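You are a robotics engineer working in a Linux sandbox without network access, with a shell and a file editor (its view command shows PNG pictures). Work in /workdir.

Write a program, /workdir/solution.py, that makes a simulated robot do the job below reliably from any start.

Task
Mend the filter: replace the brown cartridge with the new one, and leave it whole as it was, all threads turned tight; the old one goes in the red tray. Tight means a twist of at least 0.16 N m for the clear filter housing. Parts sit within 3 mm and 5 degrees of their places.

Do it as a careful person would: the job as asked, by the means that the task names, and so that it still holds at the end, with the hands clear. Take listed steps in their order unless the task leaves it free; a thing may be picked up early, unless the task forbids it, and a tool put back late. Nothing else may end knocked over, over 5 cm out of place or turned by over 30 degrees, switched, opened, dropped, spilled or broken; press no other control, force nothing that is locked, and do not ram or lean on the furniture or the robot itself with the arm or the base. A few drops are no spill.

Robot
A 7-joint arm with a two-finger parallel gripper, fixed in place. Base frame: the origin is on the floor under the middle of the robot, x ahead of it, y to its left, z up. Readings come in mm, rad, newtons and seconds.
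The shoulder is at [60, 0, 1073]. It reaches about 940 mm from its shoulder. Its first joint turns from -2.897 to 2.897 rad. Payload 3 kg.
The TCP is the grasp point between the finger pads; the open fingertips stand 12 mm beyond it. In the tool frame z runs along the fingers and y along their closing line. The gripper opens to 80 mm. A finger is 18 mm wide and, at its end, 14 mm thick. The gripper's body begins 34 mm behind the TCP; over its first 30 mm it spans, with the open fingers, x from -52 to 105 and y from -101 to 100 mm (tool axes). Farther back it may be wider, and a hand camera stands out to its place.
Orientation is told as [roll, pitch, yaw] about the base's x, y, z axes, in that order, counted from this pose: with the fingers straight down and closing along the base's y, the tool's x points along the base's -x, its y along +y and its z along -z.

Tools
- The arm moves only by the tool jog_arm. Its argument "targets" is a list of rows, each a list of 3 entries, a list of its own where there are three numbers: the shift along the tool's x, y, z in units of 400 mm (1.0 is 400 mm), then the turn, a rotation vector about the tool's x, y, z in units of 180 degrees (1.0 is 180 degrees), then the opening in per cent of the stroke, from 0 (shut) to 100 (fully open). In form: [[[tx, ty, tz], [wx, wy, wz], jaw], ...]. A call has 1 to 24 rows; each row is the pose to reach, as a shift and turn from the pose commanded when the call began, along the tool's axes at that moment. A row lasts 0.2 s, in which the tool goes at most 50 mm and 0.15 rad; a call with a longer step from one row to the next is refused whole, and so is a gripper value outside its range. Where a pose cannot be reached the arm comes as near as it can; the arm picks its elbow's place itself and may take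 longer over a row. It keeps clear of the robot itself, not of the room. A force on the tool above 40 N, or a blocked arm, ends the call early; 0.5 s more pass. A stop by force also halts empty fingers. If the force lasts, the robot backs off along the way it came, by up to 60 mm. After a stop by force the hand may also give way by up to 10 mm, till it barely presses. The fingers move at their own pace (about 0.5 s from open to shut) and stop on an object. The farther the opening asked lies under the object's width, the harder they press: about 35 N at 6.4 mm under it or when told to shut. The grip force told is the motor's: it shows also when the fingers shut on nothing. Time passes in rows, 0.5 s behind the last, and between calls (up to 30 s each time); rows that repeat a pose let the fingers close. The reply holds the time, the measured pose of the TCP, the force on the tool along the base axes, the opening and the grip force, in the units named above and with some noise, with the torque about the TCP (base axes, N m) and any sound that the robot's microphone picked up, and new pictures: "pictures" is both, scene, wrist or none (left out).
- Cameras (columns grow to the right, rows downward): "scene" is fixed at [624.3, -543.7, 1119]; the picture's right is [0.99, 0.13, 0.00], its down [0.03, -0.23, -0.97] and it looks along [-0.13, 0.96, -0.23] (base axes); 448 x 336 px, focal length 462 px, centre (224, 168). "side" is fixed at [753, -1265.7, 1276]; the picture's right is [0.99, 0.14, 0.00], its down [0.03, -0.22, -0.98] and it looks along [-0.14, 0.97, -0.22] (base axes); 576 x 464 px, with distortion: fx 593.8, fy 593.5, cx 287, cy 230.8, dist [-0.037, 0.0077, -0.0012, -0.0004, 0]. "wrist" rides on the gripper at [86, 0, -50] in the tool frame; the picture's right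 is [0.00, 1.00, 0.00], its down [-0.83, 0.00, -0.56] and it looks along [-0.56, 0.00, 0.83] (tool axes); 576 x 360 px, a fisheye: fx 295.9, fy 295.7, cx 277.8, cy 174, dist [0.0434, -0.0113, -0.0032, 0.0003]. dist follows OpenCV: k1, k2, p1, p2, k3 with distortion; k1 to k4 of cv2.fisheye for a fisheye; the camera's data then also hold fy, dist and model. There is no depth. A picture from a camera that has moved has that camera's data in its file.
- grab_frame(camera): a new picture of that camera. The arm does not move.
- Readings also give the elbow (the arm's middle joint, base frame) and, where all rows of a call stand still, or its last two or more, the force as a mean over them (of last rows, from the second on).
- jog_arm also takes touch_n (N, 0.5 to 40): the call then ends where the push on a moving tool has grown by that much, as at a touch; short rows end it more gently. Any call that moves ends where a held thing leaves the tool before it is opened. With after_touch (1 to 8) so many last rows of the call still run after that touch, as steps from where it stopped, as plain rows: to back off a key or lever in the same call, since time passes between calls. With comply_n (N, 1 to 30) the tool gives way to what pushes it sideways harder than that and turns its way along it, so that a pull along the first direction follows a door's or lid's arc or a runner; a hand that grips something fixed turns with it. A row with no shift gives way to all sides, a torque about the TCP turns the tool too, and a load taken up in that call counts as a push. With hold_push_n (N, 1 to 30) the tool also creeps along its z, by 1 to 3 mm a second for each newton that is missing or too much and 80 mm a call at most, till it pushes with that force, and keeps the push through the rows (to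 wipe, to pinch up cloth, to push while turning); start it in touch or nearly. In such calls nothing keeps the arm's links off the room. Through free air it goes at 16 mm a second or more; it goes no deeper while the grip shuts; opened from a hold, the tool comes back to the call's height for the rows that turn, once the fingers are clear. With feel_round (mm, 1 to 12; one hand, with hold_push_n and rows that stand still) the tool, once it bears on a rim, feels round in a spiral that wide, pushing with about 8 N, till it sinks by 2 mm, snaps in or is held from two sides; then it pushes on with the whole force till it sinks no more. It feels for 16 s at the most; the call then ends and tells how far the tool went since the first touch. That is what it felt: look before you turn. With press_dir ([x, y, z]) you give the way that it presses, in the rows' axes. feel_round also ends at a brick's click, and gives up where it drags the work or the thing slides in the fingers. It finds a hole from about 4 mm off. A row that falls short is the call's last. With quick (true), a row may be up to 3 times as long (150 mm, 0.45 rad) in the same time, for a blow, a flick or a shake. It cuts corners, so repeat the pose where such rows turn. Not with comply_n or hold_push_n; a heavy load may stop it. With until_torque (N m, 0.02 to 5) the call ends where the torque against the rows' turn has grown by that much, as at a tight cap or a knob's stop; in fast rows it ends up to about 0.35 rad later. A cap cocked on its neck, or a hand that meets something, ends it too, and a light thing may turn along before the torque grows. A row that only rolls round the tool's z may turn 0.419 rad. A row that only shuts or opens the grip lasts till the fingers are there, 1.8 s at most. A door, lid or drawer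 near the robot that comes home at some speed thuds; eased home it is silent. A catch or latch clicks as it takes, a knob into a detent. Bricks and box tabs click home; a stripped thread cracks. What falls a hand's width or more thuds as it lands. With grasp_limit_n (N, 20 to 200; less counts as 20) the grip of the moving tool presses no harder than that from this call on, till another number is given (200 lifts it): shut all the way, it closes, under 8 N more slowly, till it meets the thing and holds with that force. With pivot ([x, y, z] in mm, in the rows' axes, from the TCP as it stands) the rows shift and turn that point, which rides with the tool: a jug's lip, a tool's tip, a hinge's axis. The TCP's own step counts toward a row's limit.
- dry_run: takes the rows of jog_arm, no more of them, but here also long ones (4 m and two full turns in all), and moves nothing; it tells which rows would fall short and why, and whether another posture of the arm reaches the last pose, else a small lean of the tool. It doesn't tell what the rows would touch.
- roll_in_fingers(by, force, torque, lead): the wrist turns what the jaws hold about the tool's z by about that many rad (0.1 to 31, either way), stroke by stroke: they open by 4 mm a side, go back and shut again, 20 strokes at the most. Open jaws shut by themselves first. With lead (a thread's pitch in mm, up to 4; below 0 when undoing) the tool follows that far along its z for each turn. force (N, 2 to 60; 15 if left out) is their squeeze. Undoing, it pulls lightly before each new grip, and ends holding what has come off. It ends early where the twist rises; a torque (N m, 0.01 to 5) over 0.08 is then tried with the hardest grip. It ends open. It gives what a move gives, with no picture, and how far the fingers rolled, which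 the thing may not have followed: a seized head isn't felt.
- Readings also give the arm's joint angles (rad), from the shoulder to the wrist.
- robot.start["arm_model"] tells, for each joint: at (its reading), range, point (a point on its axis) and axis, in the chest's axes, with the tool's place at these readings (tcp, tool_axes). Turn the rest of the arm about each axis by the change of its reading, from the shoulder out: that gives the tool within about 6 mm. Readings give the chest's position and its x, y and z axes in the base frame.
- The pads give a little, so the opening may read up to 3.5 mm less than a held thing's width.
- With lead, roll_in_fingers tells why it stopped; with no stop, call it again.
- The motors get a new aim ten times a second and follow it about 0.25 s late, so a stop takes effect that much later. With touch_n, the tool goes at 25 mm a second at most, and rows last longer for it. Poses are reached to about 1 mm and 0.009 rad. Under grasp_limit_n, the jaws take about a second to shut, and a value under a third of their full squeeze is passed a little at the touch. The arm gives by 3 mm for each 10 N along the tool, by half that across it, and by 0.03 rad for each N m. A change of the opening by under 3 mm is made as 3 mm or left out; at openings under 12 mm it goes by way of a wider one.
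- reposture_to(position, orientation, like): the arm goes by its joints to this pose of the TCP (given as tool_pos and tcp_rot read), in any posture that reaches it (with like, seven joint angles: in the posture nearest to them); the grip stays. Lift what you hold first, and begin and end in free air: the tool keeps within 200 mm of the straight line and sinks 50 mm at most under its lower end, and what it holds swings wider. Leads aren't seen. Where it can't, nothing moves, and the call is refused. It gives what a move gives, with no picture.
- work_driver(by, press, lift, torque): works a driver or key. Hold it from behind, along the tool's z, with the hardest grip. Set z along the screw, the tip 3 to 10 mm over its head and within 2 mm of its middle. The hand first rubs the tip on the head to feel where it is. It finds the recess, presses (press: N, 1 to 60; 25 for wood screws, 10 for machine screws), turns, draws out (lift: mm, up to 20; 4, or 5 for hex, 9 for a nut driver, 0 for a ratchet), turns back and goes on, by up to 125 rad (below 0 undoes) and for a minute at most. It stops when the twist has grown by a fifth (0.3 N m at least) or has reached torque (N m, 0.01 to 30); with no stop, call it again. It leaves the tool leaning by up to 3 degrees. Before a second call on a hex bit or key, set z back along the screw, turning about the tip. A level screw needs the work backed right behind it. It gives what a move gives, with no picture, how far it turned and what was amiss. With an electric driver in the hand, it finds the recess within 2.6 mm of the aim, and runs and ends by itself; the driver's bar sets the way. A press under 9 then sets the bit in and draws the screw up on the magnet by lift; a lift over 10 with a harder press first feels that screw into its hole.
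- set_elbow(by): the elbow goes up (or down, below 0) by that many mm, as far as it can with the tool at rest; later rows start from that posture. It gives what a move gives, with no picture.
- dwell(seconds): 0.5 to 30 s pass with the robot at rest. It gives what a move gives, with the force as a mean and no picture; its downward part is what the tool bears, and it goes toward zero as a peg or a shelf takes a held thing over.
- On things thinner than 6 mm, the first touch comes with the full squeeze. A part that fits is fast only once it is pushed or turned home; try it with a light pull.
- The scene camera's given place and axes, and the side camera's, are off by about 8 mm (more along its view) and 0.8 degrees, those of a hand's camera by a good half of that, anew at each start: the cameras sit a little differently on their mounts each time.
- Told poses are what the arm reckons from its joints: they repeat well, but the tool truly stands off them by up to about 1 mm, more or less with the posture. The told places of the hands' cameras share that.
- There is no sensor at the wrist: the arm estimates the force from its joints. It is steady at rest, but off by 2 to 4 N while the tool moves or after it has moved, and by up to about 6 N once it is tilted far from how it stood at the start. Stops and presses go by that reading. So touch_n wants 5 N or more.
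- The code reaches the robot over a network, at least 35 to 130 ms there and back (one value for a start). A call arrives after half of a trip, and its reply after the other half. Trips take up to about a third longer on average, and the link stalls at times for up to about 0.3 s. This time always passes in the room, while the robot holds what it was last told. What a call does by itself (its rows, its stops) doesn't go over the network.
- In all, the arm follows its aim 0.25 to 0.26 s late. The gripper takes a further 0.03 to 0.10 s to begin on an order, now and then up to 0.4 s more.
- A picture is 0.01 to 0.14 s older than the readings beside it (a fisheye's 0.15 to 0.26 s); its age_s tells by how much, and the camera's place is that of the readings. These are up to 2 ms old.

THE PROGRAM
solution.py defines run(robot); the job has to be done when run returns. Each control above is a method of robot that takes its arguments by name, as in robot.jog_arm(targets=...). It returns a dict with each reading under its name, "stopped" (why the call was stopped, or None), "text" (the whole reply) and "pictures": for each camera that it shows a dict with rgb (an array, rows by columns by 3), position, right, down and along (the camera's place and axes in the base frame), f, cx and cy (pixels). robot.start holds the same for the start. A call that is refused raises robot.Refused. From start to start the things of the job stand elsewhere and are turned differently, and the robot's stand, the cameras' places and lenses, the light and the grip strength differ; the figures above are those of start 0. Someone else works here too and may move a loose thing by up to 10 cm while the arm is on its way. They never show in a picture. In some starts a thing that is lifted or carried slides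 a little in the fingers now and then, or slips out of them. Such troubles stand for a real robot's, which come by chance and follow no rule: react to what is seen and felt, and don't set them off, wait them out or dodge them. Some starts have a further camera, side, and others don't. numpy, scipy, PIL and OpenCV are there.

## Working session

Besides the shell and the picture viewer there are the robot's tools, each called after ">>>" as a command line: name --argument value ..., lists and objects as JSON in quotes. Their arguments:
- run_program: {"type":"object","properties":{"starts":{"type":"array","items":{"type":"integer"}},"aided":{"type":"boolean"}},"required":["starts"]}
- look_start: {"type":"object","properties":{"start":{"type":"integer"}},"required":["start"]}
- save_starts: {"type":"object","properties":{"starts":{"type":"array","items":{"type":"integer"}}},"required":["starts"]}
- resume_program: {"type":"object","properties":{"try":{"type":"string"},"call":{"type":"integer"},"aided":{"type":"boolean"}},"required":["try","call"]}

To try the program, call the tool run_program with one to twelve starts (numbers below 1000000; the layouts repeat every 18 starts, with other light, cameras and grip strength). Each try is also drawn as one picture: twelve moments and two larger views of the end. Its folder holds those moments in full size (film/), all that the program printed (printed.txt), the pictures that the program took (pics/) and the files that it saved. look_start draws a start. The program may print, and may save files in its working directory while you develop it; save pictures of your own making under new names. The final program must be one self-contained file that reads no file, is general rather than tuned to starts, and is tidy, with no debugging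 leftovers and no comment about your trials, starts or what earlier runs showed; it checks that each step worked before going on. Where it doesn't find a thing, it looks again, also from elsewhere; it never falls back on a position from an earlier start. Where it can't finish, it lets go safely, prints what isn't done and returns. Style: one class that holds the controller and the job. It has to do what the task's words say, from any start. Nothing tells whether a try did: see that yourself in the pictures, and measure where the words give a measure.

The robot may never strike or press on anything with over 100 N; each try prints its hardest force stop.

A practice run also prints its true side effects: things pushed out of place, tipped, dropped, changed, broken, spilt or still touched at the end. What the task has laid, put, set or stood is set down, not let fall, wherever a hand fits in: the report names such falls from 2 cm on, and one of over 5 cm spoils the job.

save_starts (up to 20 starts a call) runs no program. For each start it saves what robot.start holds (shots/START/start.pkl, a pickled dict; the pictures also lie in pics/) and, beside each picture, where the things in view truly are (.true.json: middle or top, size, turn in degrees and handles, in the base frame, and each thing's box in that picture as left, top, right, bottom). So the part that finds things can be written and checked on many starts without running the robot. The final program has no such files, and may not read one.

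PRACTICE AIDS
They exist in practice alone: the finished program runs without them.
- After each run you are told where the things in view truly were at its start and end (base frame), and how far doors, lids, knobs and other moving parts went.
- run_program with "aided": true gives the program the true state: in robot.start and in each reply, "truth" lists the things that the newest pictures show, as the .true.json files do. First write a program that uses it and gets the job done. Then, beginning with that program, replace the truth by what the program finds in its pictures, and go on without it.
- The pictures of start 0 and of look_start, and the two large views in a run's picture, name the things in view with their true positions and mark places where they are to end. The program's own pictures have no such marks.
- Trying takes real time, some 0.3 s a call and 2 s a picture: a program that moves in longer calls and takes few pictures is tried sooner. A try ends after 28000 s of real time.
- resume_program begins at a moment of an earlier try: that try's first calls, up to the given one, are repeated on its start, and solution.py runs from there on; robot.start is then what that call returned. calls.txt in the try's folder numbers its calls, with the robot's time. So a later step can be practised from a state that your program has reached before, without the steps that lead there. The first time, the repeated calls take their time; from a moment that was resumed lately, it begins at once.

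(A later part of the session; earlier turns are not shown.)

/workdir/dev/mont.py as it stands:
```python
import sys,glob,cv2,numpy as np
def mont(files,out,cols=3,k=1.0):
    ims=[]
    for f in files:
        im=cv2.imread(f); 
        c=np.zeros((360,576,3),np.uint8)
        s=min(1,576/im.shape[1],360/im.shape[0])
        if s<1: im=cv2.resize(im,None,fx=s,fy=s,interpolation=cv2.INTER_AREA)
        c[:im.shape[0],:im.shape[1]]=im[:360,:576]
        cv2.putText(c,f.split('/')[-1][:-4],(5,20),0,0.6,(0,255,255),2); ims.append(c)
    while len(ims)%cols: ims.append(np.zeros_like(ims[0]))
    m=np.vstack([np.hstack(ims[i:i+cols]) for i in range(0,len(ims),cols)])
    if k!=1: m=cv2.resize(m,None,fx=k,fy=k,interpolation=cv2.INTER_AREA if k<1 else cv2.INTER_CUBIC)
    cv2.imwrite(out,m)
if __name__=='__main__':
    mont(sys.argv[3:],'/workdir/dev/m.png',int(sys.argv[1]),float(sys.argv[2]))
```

```bash
cd /workdir && for r in 006 007 008 009 010 011 012; do echo == $r; cut -c1-170 runs/${r}_start0/printed.txt | grep -v "^   |" | head -24; done | head -120
```

```text
== 006
roll t 87.8 p [542.4, 364.2, 899.2] rot [-0.007, -0.002, -1.826] F [1.1, 0.4, -1.9] T [0.09, 0.16, 0.05] w 57.9 35.2 q7 -3.386 stop it has come off its thread and is stil
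{'stopped': 'it has come off its thread and is still held', 'clock': 87.8, 'tool_pos': [542.4, 364.2, 899.2], 'tcp_rot': [-0.007, -0.002, -1.826], 'contact_force': [1.1, 
[{'name': 'clear filter housing', 'centre': [541.0, 364.0, 843.0], 'size': [59.0, 59.0, 139.0], 'yaw': -14.0, 'tilt': 0, 'foot_top_z': [773.0, 913.0]}, {'name': 'filter f
 t 90.0 p [542.8, 364.9, 909.4] rot [-0.007, 0.0, -1.826] F [0.7, -0.1, -0.5] T [0.23, 0.06, -0.02] w 57.9 34.4 q7 -3.396 stop None
 t 92.9 p [543.0, 364.4, 1039.5] rot [-0.007, 0.0, -1.826] F [1.3, 0.5, -0.9] T [0.18, 0.13, -0.19] w 57.9 35.4 q7 -3.519 stop None
== 007
 t 95.1 p [544.2, 363.7, 1039.7] rot [0.0, 0.003, -1.257] F [1.7, -1.6, 0.5] T [0.36, 0.2, 0.14] w 57.9 35.2 q7 -3.641 stop None
 t 96.8 p [543.5, 363.9, 1039.8] rot [-0.001, 0.003, -1.255] F [1.8, -1.6, 0.5] T [0.35, 0.22, 0.13] w 57.9 35.2 q7 -3.641 stop None
 t 99.0 p [541.3, 364.6, 889.9] rot [-0.001, 0.003, -1.255] F [-5.7, -5.1, 35.2] T [-0.02, 0.18, 0.09] w 57.9 35.6 q7 -3.641 stop None
down t 100.3 p [541.4, 364.6, 890.0] rot [0.0, 0.005, -1.255] F [-1.8, -2.7, 5.0] T [0.23, 0.05, 0.18] w 57.9 35.3 q7 -3.639 stop stopped in row 4: the force on the tool 
 t 102.6 p [541.3, 364.6, 890.0] rot [0.0, 0.005, -1.255] F [1.7, -0.5, 2.2] T [0.18, 0.09, 0.21] w 80.1 0.1 q7 -3.639 stop None
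grip t 109.9 p [541.8, 363.7, 880.6] rot [-0.002, 0.005, -1.253] F [-1.9, 0.0, 2.3] T [0.03, -0.01, -0.11] w 57.9 35.0 q7 -3.643 stop None
pull t 111.1 p [542.6, 364.1, 882.2] rot [-0.005, 0.005, -1.253] F [-0.7, -0.6, -0.2] T [0.07, 0.03, -0.06] w 57.9 35.1 q7 -3.644 stop None
pull t 112.3 p [542.6, 363.9, 883.8] rot [-0.002, 0.005, -1.255] F [-0.1, -0.1, 0.5] T [0.03, -0.14, -0.03] w 57.9 34.7 q7 -3.643 stop None
pull t 113.6 p [542.4, 364.0, 885.8] rot [-0.002, 0.005, -1.255] F [0.9, 0.7, 0.2] T [-0.07, -0.05, -0.07] w 57.9 35.3 q7 -3.643 stop None
pull t 114.8 p [542.6, 364.0, 887.7] rot [-0.002, 0.005, -1.255] F [2.3, -0.4, -0.7] T [0.01, 0.09, -0.05] w 57.9 35.2 q7 -3.643 stop None
pull t 116.1 p [542.5, 364.0, 890.5] rot [-0.002, 0.005, -1.255] F [0.9, -0.4, -1.3] T [0.02, 0.02, -0.04] w 57.9 34.5 q7 -3.643 stop None
pull t 117.3 p [542.5, 364.3, 892.0] rot [-0.002, 0.005, -1.255] F [0.4, -0.6, -0.8] T [0.04, -0.05, 0.05] w 57.9 34.8 q7 -3.644 stop None
pull t 118.5 p [542.5, 364.1, 894.4] rot [-0.002, 0.006, -1.253] F [0.5, -1.1, -0.1] T [0.11, 0.03, 0.0] w 57.9 34.6 q7 -3.644 stop None
pull t 119.8 p [542.5, 364.2, 895.9] rot [-0.002, 0.006, -1.253] F [0.5, -0.4, 0.5] T [0.06, 0.14, -0.04] w 57.9 35.0 q7 -3.644 stop None
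pull t 121.9 p [542.8, 363.7, 946.2] rot [-0.002, 0.006, -1.253] F [1.8, -1.6, -0.7] T [0.34, 0.06, -0.06] w 57.9 35.6 q7 -3.644 stop None
 t 126.7 p [398.9, 292.0, 954.2] rot [0.183, 0.023, -1.04] F [7.5, 6.0, 12.4] T [0.9, -1.36, -0.14] w 66.3 34.0 q7 -3.622 stop stopped in row 2: the force on the tool pas
down t 128.7 p [402.0, 294.2, 952.2] rot [0.228, 0.028, -1.042] F [7.1, 3.3, 5.9] T [0.85, -1.18, -0.24] w 66.3 35.1 q7 -3.613 stop stopped in row 7: the force on the too
 t 130.6 p [402.6, 294.1, 954.4] rot [0.242, 0.026, -1.039] F [6.3, 3.0, 6.7] T [0.19, -0.13, 0.08] w 80.1 0.6 q7 -3.615 stop None
[{'name': 'new cartridge', 'centre': [468.0, 447.0, 789.0], 'size': [40.0, 40.0, 103.0], 'yaw': -9.0, 'tilt': 0, 'foot_top_z': [738.0, 841.0]}, {'name': 'clear filter hou
== 008
 t 95.3 p [543.3, 364.1, 1040.0] rot [0.006, 0.0, 1.447] F [1.2, 0.1, -1.0] T [0.14, -0.07, 0.02] w 57.9 35.1 q7 -0.682 stop None
 t 98.8 p [378.2, 526.5, 1040.5] rot [0.0, 0.0, 0.777] F [0.0, 0.6, 0.3] T [-0.04, -0.12, -0.03] w 57.9 34.6 q7 0.393 stop None
 t 101.0 p [377.4, 526.7, 875.2] rot [0.0, 0.0, 0.777] F [0.7, 1.5, -0.1] T [-0.04, 0.05, 0.06] w 57.9 35.2 q7 0.539 stop None
down t 103.8 p [378.2, 526.9, 863.4] rot [0.0, 0.0, 0.777] F [2.1, 2.0, 3.0] T [-0.01, 0.04, 0.08] w 57.9 35.0 q7 0.546 stop stopped in row 11: the force on the tool chan
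 t 105.2 p [378.2, 526.9, 863.5] rot [0.0, -0.002, 0.777] F [1.8, 1.9, 2.8] T [-0.03, 0.02, 0.08] w 80.1 0.0 q7 0.546 stop None
grip t 114.7 p [540.9, 363.4, 862.2] rot [0.002, -0.002, 0.787] F [0.5, -0.7, 1.5] T [0.08, -0.13, 0.15] w 39.9 35.4 q7 0.105 stop None
pull t 115.9 p [540.6, 363.3, 863.9] rot [0.002, -0.002, 0.787] F [-0.3, -0.1, -0.3] T [0.1, -0.12, 0.09] w 39.9 35.0 q7 0.103 stop None
pull t 117.1 p [540.8, 363.3, 865.7] rot [0.002, -0.002, 0.787] F [0.0, 0.6, -1.0] T [-0.02, -0.05, 0.05] w 39.9 34.9 q7 0.101 stop None
pull t 118.4 p [540.9, 363.5, 868.3] rot [0.002, -0.002, 0.787] F [0.8, 0.8, -1.1] T [-0.05, -0.02, 0.02] w 39.9 35.5 q7 0.099 stop None
pull t 119.6 p [540.8, 363.5, 870.0] rot [0.002, -0.002, 0.787] F [1.1, 1.3, -1.0] T [-0.07, 0.02, -0.03] w 39.9 35.5 q7 0.098 stop None
pull t 120.9 p [540.9, 363.5, 871.9] rot [0.002, -0.002, 0.787] F [1.7, 0.6, -0.7] T [-0.01, 0.13, 0.04] w 39.9 35.8 q7 0.096 stop None
pull t 122.1 p [540.9, 363.4, 874.5] rot [0.002, -0.002, 0.787] F [1.1, 0.3, -1.6] T [0.03, 0.07, 0.08] w 39.9 35.3 q7 0.094 stop None
pull t 123.4 p [541.0, 363.5, 876.1] rot [0.002, -0.002, 0.787] F [1.2, 0.5, -1.8] T [-0.03, 0.09, 0.07] w 39.9 34.9 q7 0.093 stop None
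pull t 124.6 p [540.9, 363.5, 878.2] rot [0.002, -0.002, 0.787] F [1.6, -0.1, -1.0] T [0.1, 0.09, 0.09] w 39.9 35.2 q7 0.091 stop None
pull t 126.6 p [540.8, 363.6, 927.8] rot [0.002, -0.002, 0.787] F [0.8, 0.2, 0.1] T [-0.03, -0.08, 0.01] w 39.9 34.6 q7 0.056 stop None
 t 132.2 p [685.6, 226.5, 844.5] rot [-0.002, 0.002, 0.787] F [1.1, 1.7, -0.6] T [-0.04, 0.11, 0.04] w 39.9 35.0 q7 -0.215 stop None
down t 135.2 p [686.2, 226.5, 832.1] rot [-0.002, 0.002, 0.787] F [1.3, 1.7, 2.1] T [-0.05, 0.02, 0.07] w 39.9 35.1 q7 -0.211 stop stopped in row 12: the force on the too
 t 136.6 p [686.2, 226.5, 832.1] rot [-0.002, 0.002, 0.787] F [1.4, 1.9, 1.7] T [-0.06, 0.03, 0.07] w 80.1 0.2 q7 -0.211 stop None
[{'name': 'new cartridge', 'centre': [469.0, 448.0, 789.0], 'size': [40.0, 40.0, 103.0], 'yaw': -9.0, 'tilt': 0, 'foot_top_z': [738.0, 841.0]}, {'name': 'clear filter hou
== 009
grip t 159.2 p [469.1, 448.3, 827.7] rot [-0.005, 0.002, -0.782] F [0.6, 0.3, 1.3] T [0.01, 0.13, -0.07] w 39.6 35.2 q7 1.819 stop None
down 0 t 173.7 p [540.8, 363.4, 853.9] rot [-0.002, 0.006, 0.787] F [-0.3, 0.2, 2.2] T [0.01, -0.08, -0.06] w 0.0 26.4 q7 0.14 stop None
[{'name': 'new cartridge', 'centre': [470.0, 448.0, 789.0], 'size': [40.0, 40.0, 103.0], 'yaw': -9.0, 'tilt': 0, 'foot_top_z': [738.0, 841.0]}]
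down 2 t 182.8 p [542.5, 362.8, 854.5] rot [-0.002, 0.005, 0.778] F [1.9, 1.2, 3.1] T [0.01, 0.09, 0.04] w 0.0 26.3 q7 0.14 stop None
[{'name': 'new cartridge', 'centre': [470.0, 448.0, 789.0], 'size': [40.0, 40.0, 103.0], 'yaw': -9.0, 'tilt': 0, 'foot_top_z': [738.0, 841.0]}]
down 3.5 t 191.9 p [543.1, 361.1, 853.4] rot [-0.002, 0.002, 0.787] F [1.9, 1.3, 2.4] T [-0.12, 0.18, -0.05] w 0.0 26.5 q7 0.127 stop None
[{'name': 'new cartridge', 'centre': [470.0, 448.0, 789.0], 'size': [40.0, 40.0, 103.0], 'yaw': -9.0, 'tilt': 0, 'foot_top_z': [738.0, 841.0]}]
down 5 t 201.1 p [545.1, 361.0, 853.4] rot [0.005, -0.003, 0.787] F [0.5, 1.6, 2.2] T [-0.1, 0.11, 0.14] w 0.0 26.3 q7 0.127 stop None
[{'name': 'new cartridge', 'centre': [470.0, 448.0, 789.0], 'size': [40.0, 40.0, 103.0], 'yaw': -9.0, 'tilt': 0, 'foot_top_z': [738.0, 841.0]}]
down 7 t 210.2 p [545.5, 359.3, 854.6] rot [-0.002, 0.002, 0.787] F [1.4, 0.0, 1.7] T [0.03, 0.03, 0.07] w 0.0 26.9 q7 0.126 stop None
[{'name': 'new cartridge', 'centre': [470.0, 448.0, 789.0], 'size': [40.0, 40.0, 103.0], 'yaw': -9.0, 'tilt': 0, 'foot_top_z': [738.0, 841.0]}]
down t 219.3 p [541.2, 363.8, 854.8] rot [-0.002, 0.002, 0.787] F [0.6, 1.1, 1.7] T [0.02, 0.03, 0.21] w 0.0 25.8 q7 0.133 stop None
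 t 220.9 p [541.4, 363.7, 854.3] rot [0.005, -0.005, 0.783] F [0.9, 1.8, 1.2] T [-0.16, -0.06, 0.15] w 80.1 0.0 q7 0.129 stop None
[{'name': 'new cartridge', 'centre': [470.0, 448.0, 789.0], 'size': [40.0, 40.0, 103.0], 'yaw': -9.0, 'tilt': 0, 'foot_top_z': [738.0, 841.0]}]
grip t 230.4 p [378.3, 527.2, 863.5] rot [0.004, 0.005, 0.784] F [2.3, -0.4, 1.2] T [0.08, 0.1, 0.01] w 57.9 35.1 q7 0.543 stop None
down t 243.6 p [541.5, 364.2, 910.3] rot [-0.009, -0.001, 0.785] F [0.3, -0.1, -0.2] T [0.12, 0.08, 0.12] w 57.9 34.8 q7 0.087 stop None
down t 246.3 p [541.4, 364.2, 894.8] rot [-0.002, 0.0, 0.785] F [2.8, 1.0, 2.3] T [0.29, 0.35, 0.09] w 57.9 34.9 q7 0.096 stop stopped in row 9: the force on the tool cha
[{'name': 'clear filter housing', 'centre': [541.0, 364.0, 839.0], 'size': [59.0, 59.0, 139.0], 'yaw': 135.0, 'tilt': 0, 'foot_top_z': [769.0, 908.0]}]
== 010
 t 159.2 p [469.1, 448.3, 827.9] rot [-0.005, 0.002, -0.782] F [0.6, 0.3, 1.3] T [0.01, 0.13, -0.07] w 39.6 34.9 q7 1.819 stop None
 t 160.8 p [469.3, 448.3, 937.7] rot [-0.005, 0.002, -0.782] F [2.4, 1.0, -0.6] T [-0.06, 0.18, -0.12] w 39.6 35.2 q7 1.74 stop None
== 011
down 0 t 173.2 p [541.1, 364.4, 854.6] rot [0.0, 0.005, 0.778] F [0.0, 0.6, 1.0] T [-0.04, 0.03, 0.03] w 0.0 26.1 q7 0.147 stop None
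[([468.0, 447.0, 789.0], 0), ([553.0, 358.0, 771.0], 0)]
down 2 t 182.3 p [542.8, 362.9, 853.9] rot [-0.002, 0.003, 0.787] F [1.8, -0.4, 0.8] T [0.06, 0.11, 0.02] w 0.0 26.8 q7 0.133 stop None
[([468.0, 447.0, 789.0], 0), ([553.0, 358.0, 771.0], 0)]
down 3.5 t 191.6 p [543.7, 361.0, 854.0] rot [-0.005, -0.002, 0.787] F [-0.2, 1.3, 1.8] T [-0.02, 0.03, 0.01] w 0.0 26.2 q7 0.131 stop None
[([468.0, 447.0, 789.0], 0), ([553.0, 358.0, 771.0], 0)]
down 5 t 200.7 p [544.4, 360.7, 854.8] rot [0.0, 0.003, 0.786] F [0.3, 0.8, 0.8] T [0.02, 0.01, 0.1] w 0.0 26.4 q7 0.136 stop None
[([468.0, 447.0, 789.0], 0), ([553.0, 358.0, 771.0], 0)]
down 7 t 209.8 p [546.6, 359.5, 853.7] rot [0.002, -0.007, 0.787] F [1.1, 0.4, 1.6] T [0.03, -0.14, -0.03] w 0.0 26.4 q7 0.126 stop None
[([468.0, 447.0, 789.0], 0), ([553.0, 358.0, 771.0], 0)]
down t 218.9 p [540.5, 363.5, 854.2] rot [0.0, 0.005, 0.787] F [1.4, 1.8, 1.1] T [-0.12, 0.06, 0.05] w 0.0 25.9 q7 0.134 stop None
 t 220.5 p [540.7, 363.9, 854.5] rot [0.0, 0.005, 0.778] F [1.0, 0.0, -0.1] T [-0.01, 0.01, 0.07] w 80.1 0.1 q7 0.141 stop None
[([468.0, 447.0, 789.0], 0), ([553.0, 358.0, 771.0], 0)]
grip t 230.1 p [378.2, 527.1, 863.4] rot [0.0, -0.002, 0.787] F [1.4, 1.3, -0.2] T [-0.05, 0.04, -0.04] w 57.9 34.5 q7 0.543 stop None
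down t 242.8 p [541.3, 364.5, 909.6] rot [-0.003, -0.004, 0.787] F [0.5, -0.6, 3.1] T [0.01, 0.05, 0.12] w 0.0 24.7 q7 0.066 stop None
down t 246.5 p [541.7, 364.2, 879.6] rot [-0.003, -0.002, 0.787] F [3.4, 0.0, 0.9] T [0.27, 0.19, 0.12] w 0.0 25.6 q7 0.093 stop None
[{'name': 'clear filter housing', 'centre': [378.0, 527.0, 807.0], 'size': [59.0, 59.0, 139.0], 'yaw': 134.0, 'tilt': 0, 'foot_top_z': [738.0, 877.0]}]
== 012
grip t 162.9 p [469.3, 448.4, 827.3] rot [0.0, 0.005, -0.787] F [3.2, 2.0, 6.0] T [0.54, 0.79, -0.16] w 39.3 34.6 q7 1.819 stop None
lift t 164.7 p [467.9, 448.7, 934.2] rot [-0.002, -0.017, -0.784] F [1.2, -1.2, 0.2] T [0.18, 0.13, -0.14] w 39.3 34.6 q7 1.759 stop None
FAIL t 166.9 p [507.0, 403.3, 926.3] rot [-0.007, -0.003, 0.07] F [3.4, 1.7, -0.4] T [-0.1, 0.3, 0.03] w 0.0 26.6 q7 0.848 stop stopped in row 8: the held thing left the 
Traceback (most recent call last):
  File "solution.py", line 81, in run
    b.exact([H[0],H[1],920],R); b.pic()
    ~~~~~~~^^^^^^^^^^^^^^^^^^^
  File "solution.py", line 51, in exact
    s.chk(p)
    ~~~~~^^^
  File "solution.py", line 60, in chk
    s.show('FAIL'); s.extra(); s.save(); raise RuntimeError('short')
                                         ^^^^^^^^^^^^^^^^^^^^^^^^^^^
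RuntimeError: short
```

```bash
cd /workdir && sed -n 150,200p runs/018_start1/trace.txt | cut -c1-200; grep -n "find\|held\|!!\|^>" runs/018_start6/trace.txt | head -70 | cut -c1-200
```

```text
  #115 t183.8 n4  [683.1, 435.7, 909.6] [0.0, -0.145, 0.857] F [0.4, -0.8, -1.3] Tz -0.08 w 64.5 q7 -0.18  
  #116 t184.6 n1  [683.2, 435.7, 909.7] [-0.002, -0.145, 0.857] F [0.4, -0.7, -1.2] Tz -0.07 w 64.5 q7 -0.18  
  #117 pic 20
   find True new cartridge [681.63 433.67 824.14] [0. 0. 1.] 0.85 true [682.0, 434.0, 823.0] tilt 0 yaw -9.0
> fit_part housing
> approach housing 1.0465793440629882 0.0
  #118 t188.0 n13  [432.6, 643.8, 912.1] [0.005, 0.001, 1.049] F [1.1, 0.3, -0.1] Tz -0.1 w 80.1 q7 0.11  
  #119 t188.8 n1  [432.6, 643.8, 912.1] [0.005, 0.001, 1.049] F [1.1, 0.3, -0.1] Tz -0.09 w 80.1 q7 0.11  
  #120 pic 21
   find True housing [391.23 781.05 766.06] [-0.78  0.62  0.1 ] 0.51 true [435.0, 646.0, 799.0] tilt 0 yaw 5.0
!! Setback: the housing has been moved.
> recover
  #121 t190.6 n3  [432.6, 643.8, 912.2] [0.005, 0.001, 1.049] F [1.1, 0.3, -0.2] Tz -0.1 w 80.1 q7 0.11  
  #122 t194.2 n14  [694.8, 284.4, 1134.0] [0.0, 0.073, 1.281] F [0.7, 0.9, -0.5] Tz 0.02 w 80.1 q7 -0.79  
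  #123 t195.0 n1  [694.8, 284.3, 1134.2] [0.0, 0.073, 1.281] F [0.7, 0.9, -0.4] Tz 0.02 w 80.1 q7 -0.79  
  #124 pic 22
  #125 t196.7 n5  [606.0, 358.2, 1133.9] [-0.002, 0.068, 0.782] F [0.8, 1.3, -0.3] Tz 0.1 w 80.1 q7 -0.15  
  #126 t197.5 n1  [606.1, 357.8, 1134.0] [-0.002, 0.068, 0.784] F [0.8, 1.5, -0.1] Tz 0.08 w 80.1 q7 -0.15  
  #127 pic 23
  #128 t199.2 n5  [532.4, 445.8, 1134.0] [0.004, 0.068, 0.288] F [0.8, 1.7, -0.3] Tz 0.12 w 80.1 q7 0.50  
  #129 t200.0 n1  [532.6, 445.6, 1134.0] [0.005, 0.068, 0.29] F [0.8, 1.6, -0.3] Tz 0.12 w 80.1 q7 0.49  
  #130 pic 24
   find True foot [680.75 432.83 765.47] [0. 0. 1.] 0.97 true [694.0, 428.0, 771.0] tilt 0 yaw -45.0
   find True tray [826.27 294.31 768.56] [0.7  0.71 0.  ] 0.98 
   find True housing [433.23 645.36 799.81] [0. 0. 1.] 0.56 true [435.0, 646.0, 799.0] tilt 0 yaw 5.0
   find True new cartridge [681.29 433.27 823.97] [0. 0. 1.] 0.66 true [682.0, 434.0, 823.0] tilt 0 yaw -9.0
   find True brown cartridge [681.09 432.92 789.93] [0. 0. 1.] 0.50 true [827.0, 295.0, 793.0] tilt 0 yaw -58.0
> fit_part housing
> approach housing 1.0464649361851213 0.0
  #131 t208.0 n10  [433.0, 644.9, 910.9] [0.0, 0.002, 1.044] F [0.2, 0.6, 0.3] Tz -0.01 w 80.1 q7 0.14  
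  #132 t208.8 n1  [433.0, 644.9, 911.1] [0.0, 0.002, 1.042] F [0.2, 0.6, 0.4] Tz -0.01 w 80.1 q7 0.14  
  #133 pic 25
   find True housing [423.95 616.02 758.  ] [ 0.46  0.89 -0.02] 0.54 true [435.0, 646.0, 799.0] tilt 0 yaw 5.0
!! Setback: the housing has been moved.
> recover
  #134 t210.5 n3  [433.0, 644.9, 911.1] [0.0, 0.002, 1.042] F [0.1, 0.6, 0.4] Tz 0.0 w 80.1 q7 0.14  
  #135 t214.0 n14  [694.5, 284.2, 1133.1] [0.0, 0.07, 1.284] F [0.5, 1.2, 0.9] Tz 0.11 w 80.1 q7 -0.78  
  #136 t214.8 n1  [694.6, 283.9, 1133.0] [0.0, 0.07, 1.283] F [0.5, 1.1, 0.9] Tz 0.11 w 80.1 q7 -0.78  
  #137 pic 26
  #138 t216.6 n5  [606.4, 358.1, 1134.4] [-0.005, 0.07, 0.782] F [0.3, 0.0, 0.6] Tz -0.08 w 80.1 q7 -0.14  
  #139 t217.4 n1  [606.7, 357.9, 1134.2] [-0.003, 0.069, 0.784] F [0.3, 0.0, 0.5] Tz -0.08 w 80.1 q7 -0.14  
  #140 pic 27
  #141 t219.1 n5  [532.7, 446.4, 1133.5] [0.004, 0.07, 0.281] F [0.6, -0.1, -0.4] Tz 0.13 w 80.1 q7 0.51  
  #142 t219.9 n1  [533.1, 445.9, 1133.6] [0.005, 0.07, 0.283] F [0.5, 0.0, -0.3] Tz 0.05 w 80.1 q7 0.51  
  #143 pic 28
   find True foot [680.74 432.63 765.53] [0. 0. 1.] 0.97 true [694.0, 428.0, 771.0] tilt 0 yaw -45.0
   find True tray [826.04 294.23 768.68] [0.7  0.71 0.  ] 0.90 
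   find True housing [433.26 645.14 799.86] [0. 0. 1.] 0.55 true [435.0, 646.0, 799.0] tilt 0 yaw 5.0
   find True new cartridge [681.04 433.27 824.14] [0. 0. 1.] 0.68 true [682.0, 434.0, 823.0] tilt 0 yaw -9.0
   find True brown cartridge [681.04 433.02 789.85] [0. 0. 1.] 0.57 true [827.0, 295.0, 793.0] tilt 0 yaw -58.0
> fit_part housing
1:> get_bearings
11:   find True leaflet [626.72 717.15 845.84] [ 0.55 -0.83  0.  ] 0.90 
27:   find True leaflet [621.21 713.78 862.88] [ 0.54 -0.84  0.  ] 0.94 true [618.0, 715.0, 863.0] tilt 0 yaw -57.0
28:   find True tray [614.68 366.39 768.2 ] [0.71 0.71 0.  ] 1.00 true [615.0, 368.0, 753.0] tilt 0 yaw -45.0
29:   find True new cartridge [239.02 520.38 751.93] [0.71 0.7  0.01] 0.89 true [240.0, 521.0, 750.0] tilt 90 yaw -45.0
31:> stand_up new cartridge
32:> approach new cartridge 0.7794537465393497 -0.6
36:   find True new cartridge [240.85 521.4  751.75] [0.71 0.71 0.04] 0.90 true [240.0, 521.0, 750.0] tilt 90 yaw -45.0
41:   find True new cartridge [240.5  521.22 751.09] [0.71 0.7  0.06] 0.88 true [240.0, 521.0, 750.0] tilt 90 yaw -45.0
44:> carry
48:   held [64.64 -0.08 53.27] [-0.8  0.  -0.6] -> [65.25 -0.02 50.18] [-0.82 -0.01 -0.57] 1.00 [340.1  685.37 805.14] true [341.0, 688.0, 803.0] tilt 176 yaw -115.0
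56:   find True new cartridge [338.78 685.14 789.86] [0. 0. 1.] 0.90 true [341.0, 689.0, 789.0] tilt 180 yaw -115.0
57:> take_housing_off
58:> approach housing -0.11108998448832252 0.0
62:   find True housing [469.83 504.88 829.77] [0. 0. 1.] 0.90 true [470.0, 506.0, 830.0] tilt 0 yaw -45.0
67:   find True housing [470.03 504.92 829.46] [0. 0. 1.] 0.92 true [470.0, 506.0, 830.0] tilt 0 yaw -45.0
97:> carry
101:   held [  0.04  -0.41 125.56] [ 0.  0. -1.] -> [  0.32   0.34 124.88] [ 0.01  0.   -1.  ] 0.52 [184.49 685.4  815.11] true [185.0, 686.0, 814.0] tilt 0 yaw 7.0
109:   find False housing [183.75 686.75 799.7 ] [0. 0. 1.] 0.00 true [184.0, 687.0, 799.0] tilt 0 yaw 7.0
110:!! Setback: the housing did not stay as it was set down.
111:> recover
122:   find True foot [469.32 504.16 765.39] [0. 0. 1.] 0.96 true [482.0, 499.0, 771.0] tilt 0 yaw -45.0
123:   find True tray [614.35 366.03 768.21] [0.71 0.71 0.  ] 0.99 
124:   find True housing [182.64 687.39 799.7 ] [0. 0. 1.] 0.60 true [184.0, 687.0, 799.0] tilt 0 yaw 7.0
125:   find True new cartridge [339.17 688.74 790.05] [0. 0. 1.] 0.92 true [340.0, 688.0, 789.0] tilt 180 yaw -115.0
126:   find True brown cartridge [469.36 503.88 824.08] [0. 0. 1.] 0.70 true [470.0, 505.0, 823.0] tilt 0 yaw -45.0
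127:> bin_old
128:> approach brown cartridge 0.8885252644642879 0.0
132:   find True brown cartridge [469.55 503.96 823.91] [0. 0. 1.] 0.88 true [470.0, 505.0, 823.0] tilt 0 yaw -45.0
137:   find True brown cartridge [469.4  503.86 823.94] [0. 0. 1.] 0.86 true [470.0, 505.0, 823.0] tilt 0 yaw -45.0
140:> carry
144:   held [-0.22  0.18 82.86] [ 0. -0. -1.] -> [-0.22  0.18 82.86] [ 0. -0. -1.] 0.86 [614.78 365.96 807.94] true [616.0, 366.0, 808.0] tilt 0 yaw -48.0
152:   find False brown cartridge [614.35 366.03 793.71] [0. 0. 1.] 0.00 true [615.0, 366.0, 793.0] tilt 0 yaw -48.0
153:!! Setback: the brown cartridge did not stay as it was set down.
154:> recover
165:   find True foot [469.19 503.85 765.38] [0. 0. 1.] 0.87 true [482.0, 499.0, 771.0] tilt 0 yaw -45.0
166:   find True tray [614.49 365.91 768.2 ] [0.71 0.71 0.  ] 0.95 
167:   find True housing [182.55 687.14 799.67] [0. 0. 1.] 0.59 true [184.0, 687.0, 799.0] tilt 0 yaw 7.0
168:   find True new cartridge [339.08 688.52 789.85] [0. 0. 1.] 0.92 true [340.0, 688.0, 789.0] tilt 180 yaw -115.0
169:   find False brown cartridge [614.35 366.03 793.71] [0. 0. 1.] 0.00 true [615.0, 366.0, 793.0] tilt 0 yaw -48.0
170:> bin_old
```

```bash
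cd /workdir && p=runs/018_start6/pics; ls $p/*wrist.png | head -24 | tr '\n' ' '; f=$(ls $p/*wrist.png | sed -n '3p;8,11p;14,15p;21,22p'); python3 dev/mont.py 3 1.0 $f
```

```text
runs/018_start6/pics/000_wrist.png runs/018_start6/pics/004_wrist.png runs/018_start6/pics/007_wrist.png runs/018_start6/pics/010_wrist.png runs/018_start6/pics/014_wrist.png runs/018_start6/pics/019_wrist.png runs/018_start6/pics/023_wrist.png runs/018_start6/pics/032_wrist.png runs/018_start6/pics/037_wrist.png runs/018_start6/pics/043_wrist.png runs/018_start6/pics/051_wrist.png runs/018_start6/pics/055_wrist.png runs/018_start6/pics/060_wrist.png runs/018_start6/pics/101_wrist.png runs/018_start6/pics/109_wrist.png runs/018_start6/pics/114_wrist.png runs/018_start6/pics/117_wrist.png runs/018_start6/pics/120_wrist.png runs/018_start6/pics/124_wrist.png runs/018_start6/pics/128_wrist.png runs/018_start6/pics/134_wrist.png runs/018_start6/pics/141_wrist.png runs/018_start6/pics/146_wrist.png runs/018_start6/pics/149_wrist.png 
```

View /workdir/dev/m.png

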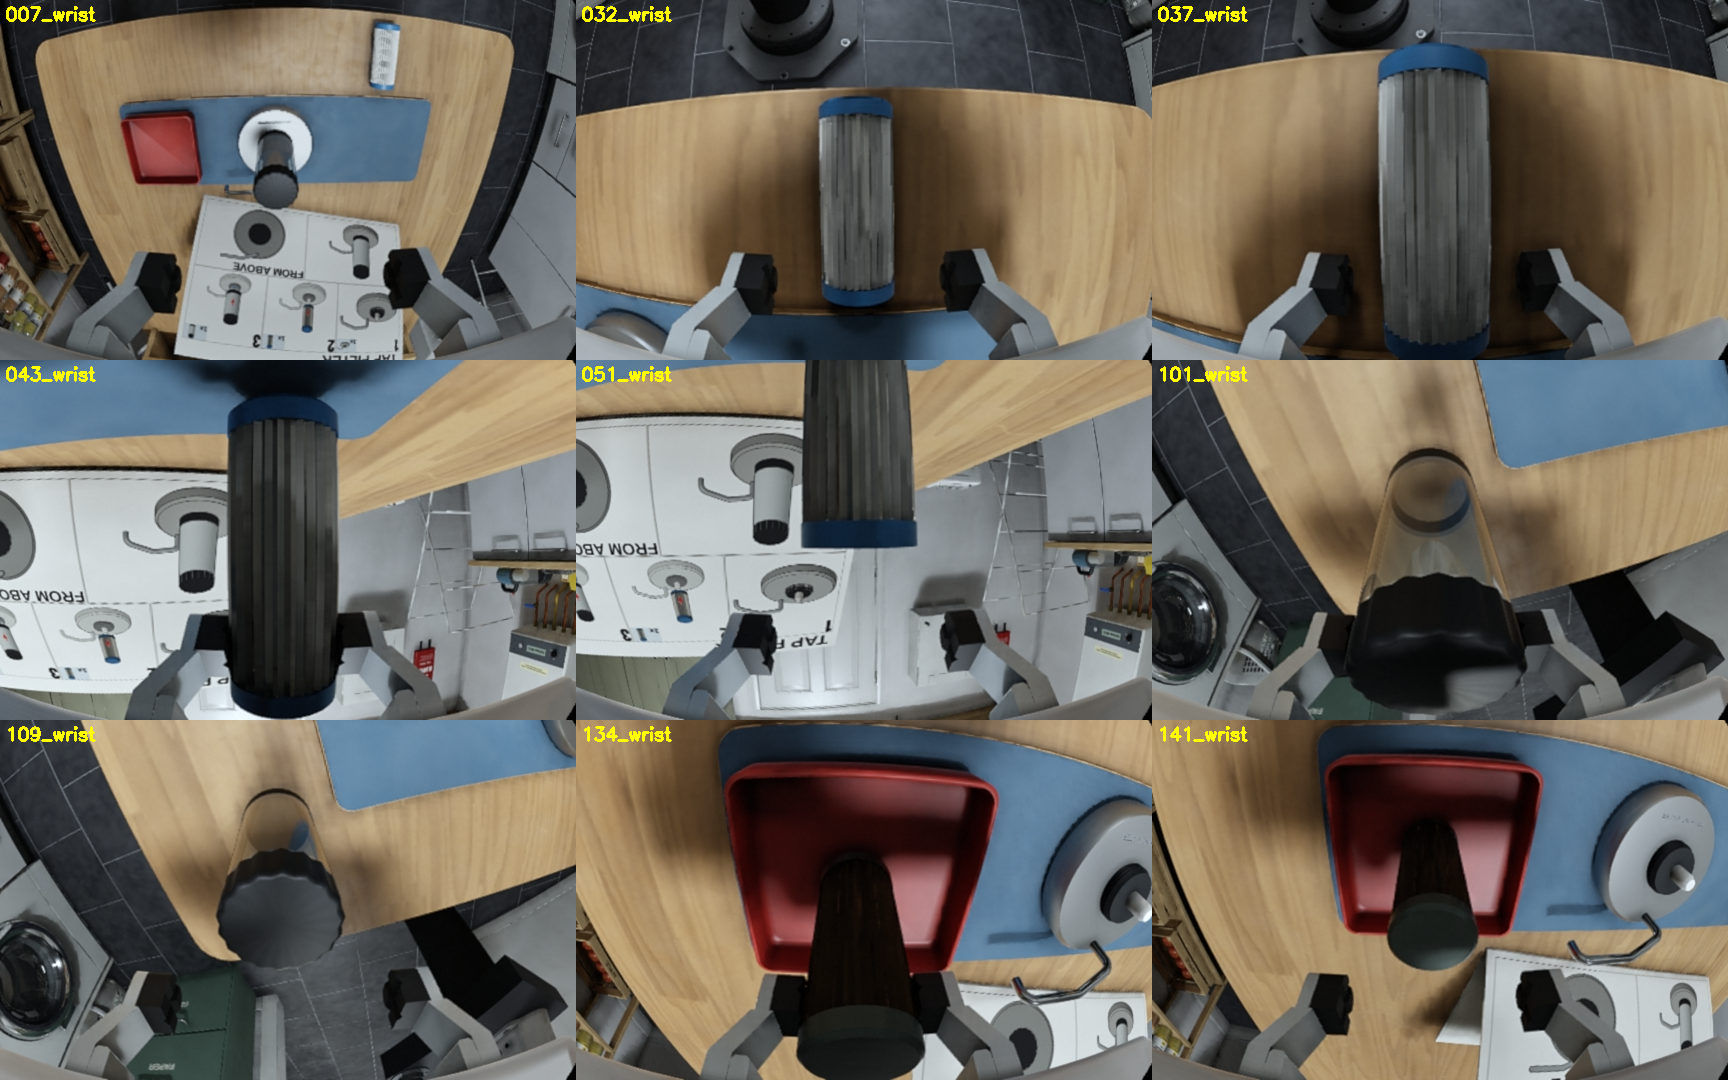

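```bash
cd /workdir && python3 - <<'E'
import cv2,numpy as np
ims=[]
for n in (114,117,120,124):
    im=cv2.imread(f'runs/018_start6/pics/{n:03d}_wrist.png'); ims.append(cv2.resize((255*(im/255.)**0.8).astype(np.uint8),None,fx=1.5,fy=1.5,interpolation=cv2.INTER_CUBIC))
cv2.imwrite('dev/m.png',np.vstack([np.hstack(ims[:2]),np.hstack(ims[2:])]))
E
```

```text
(no output)
```

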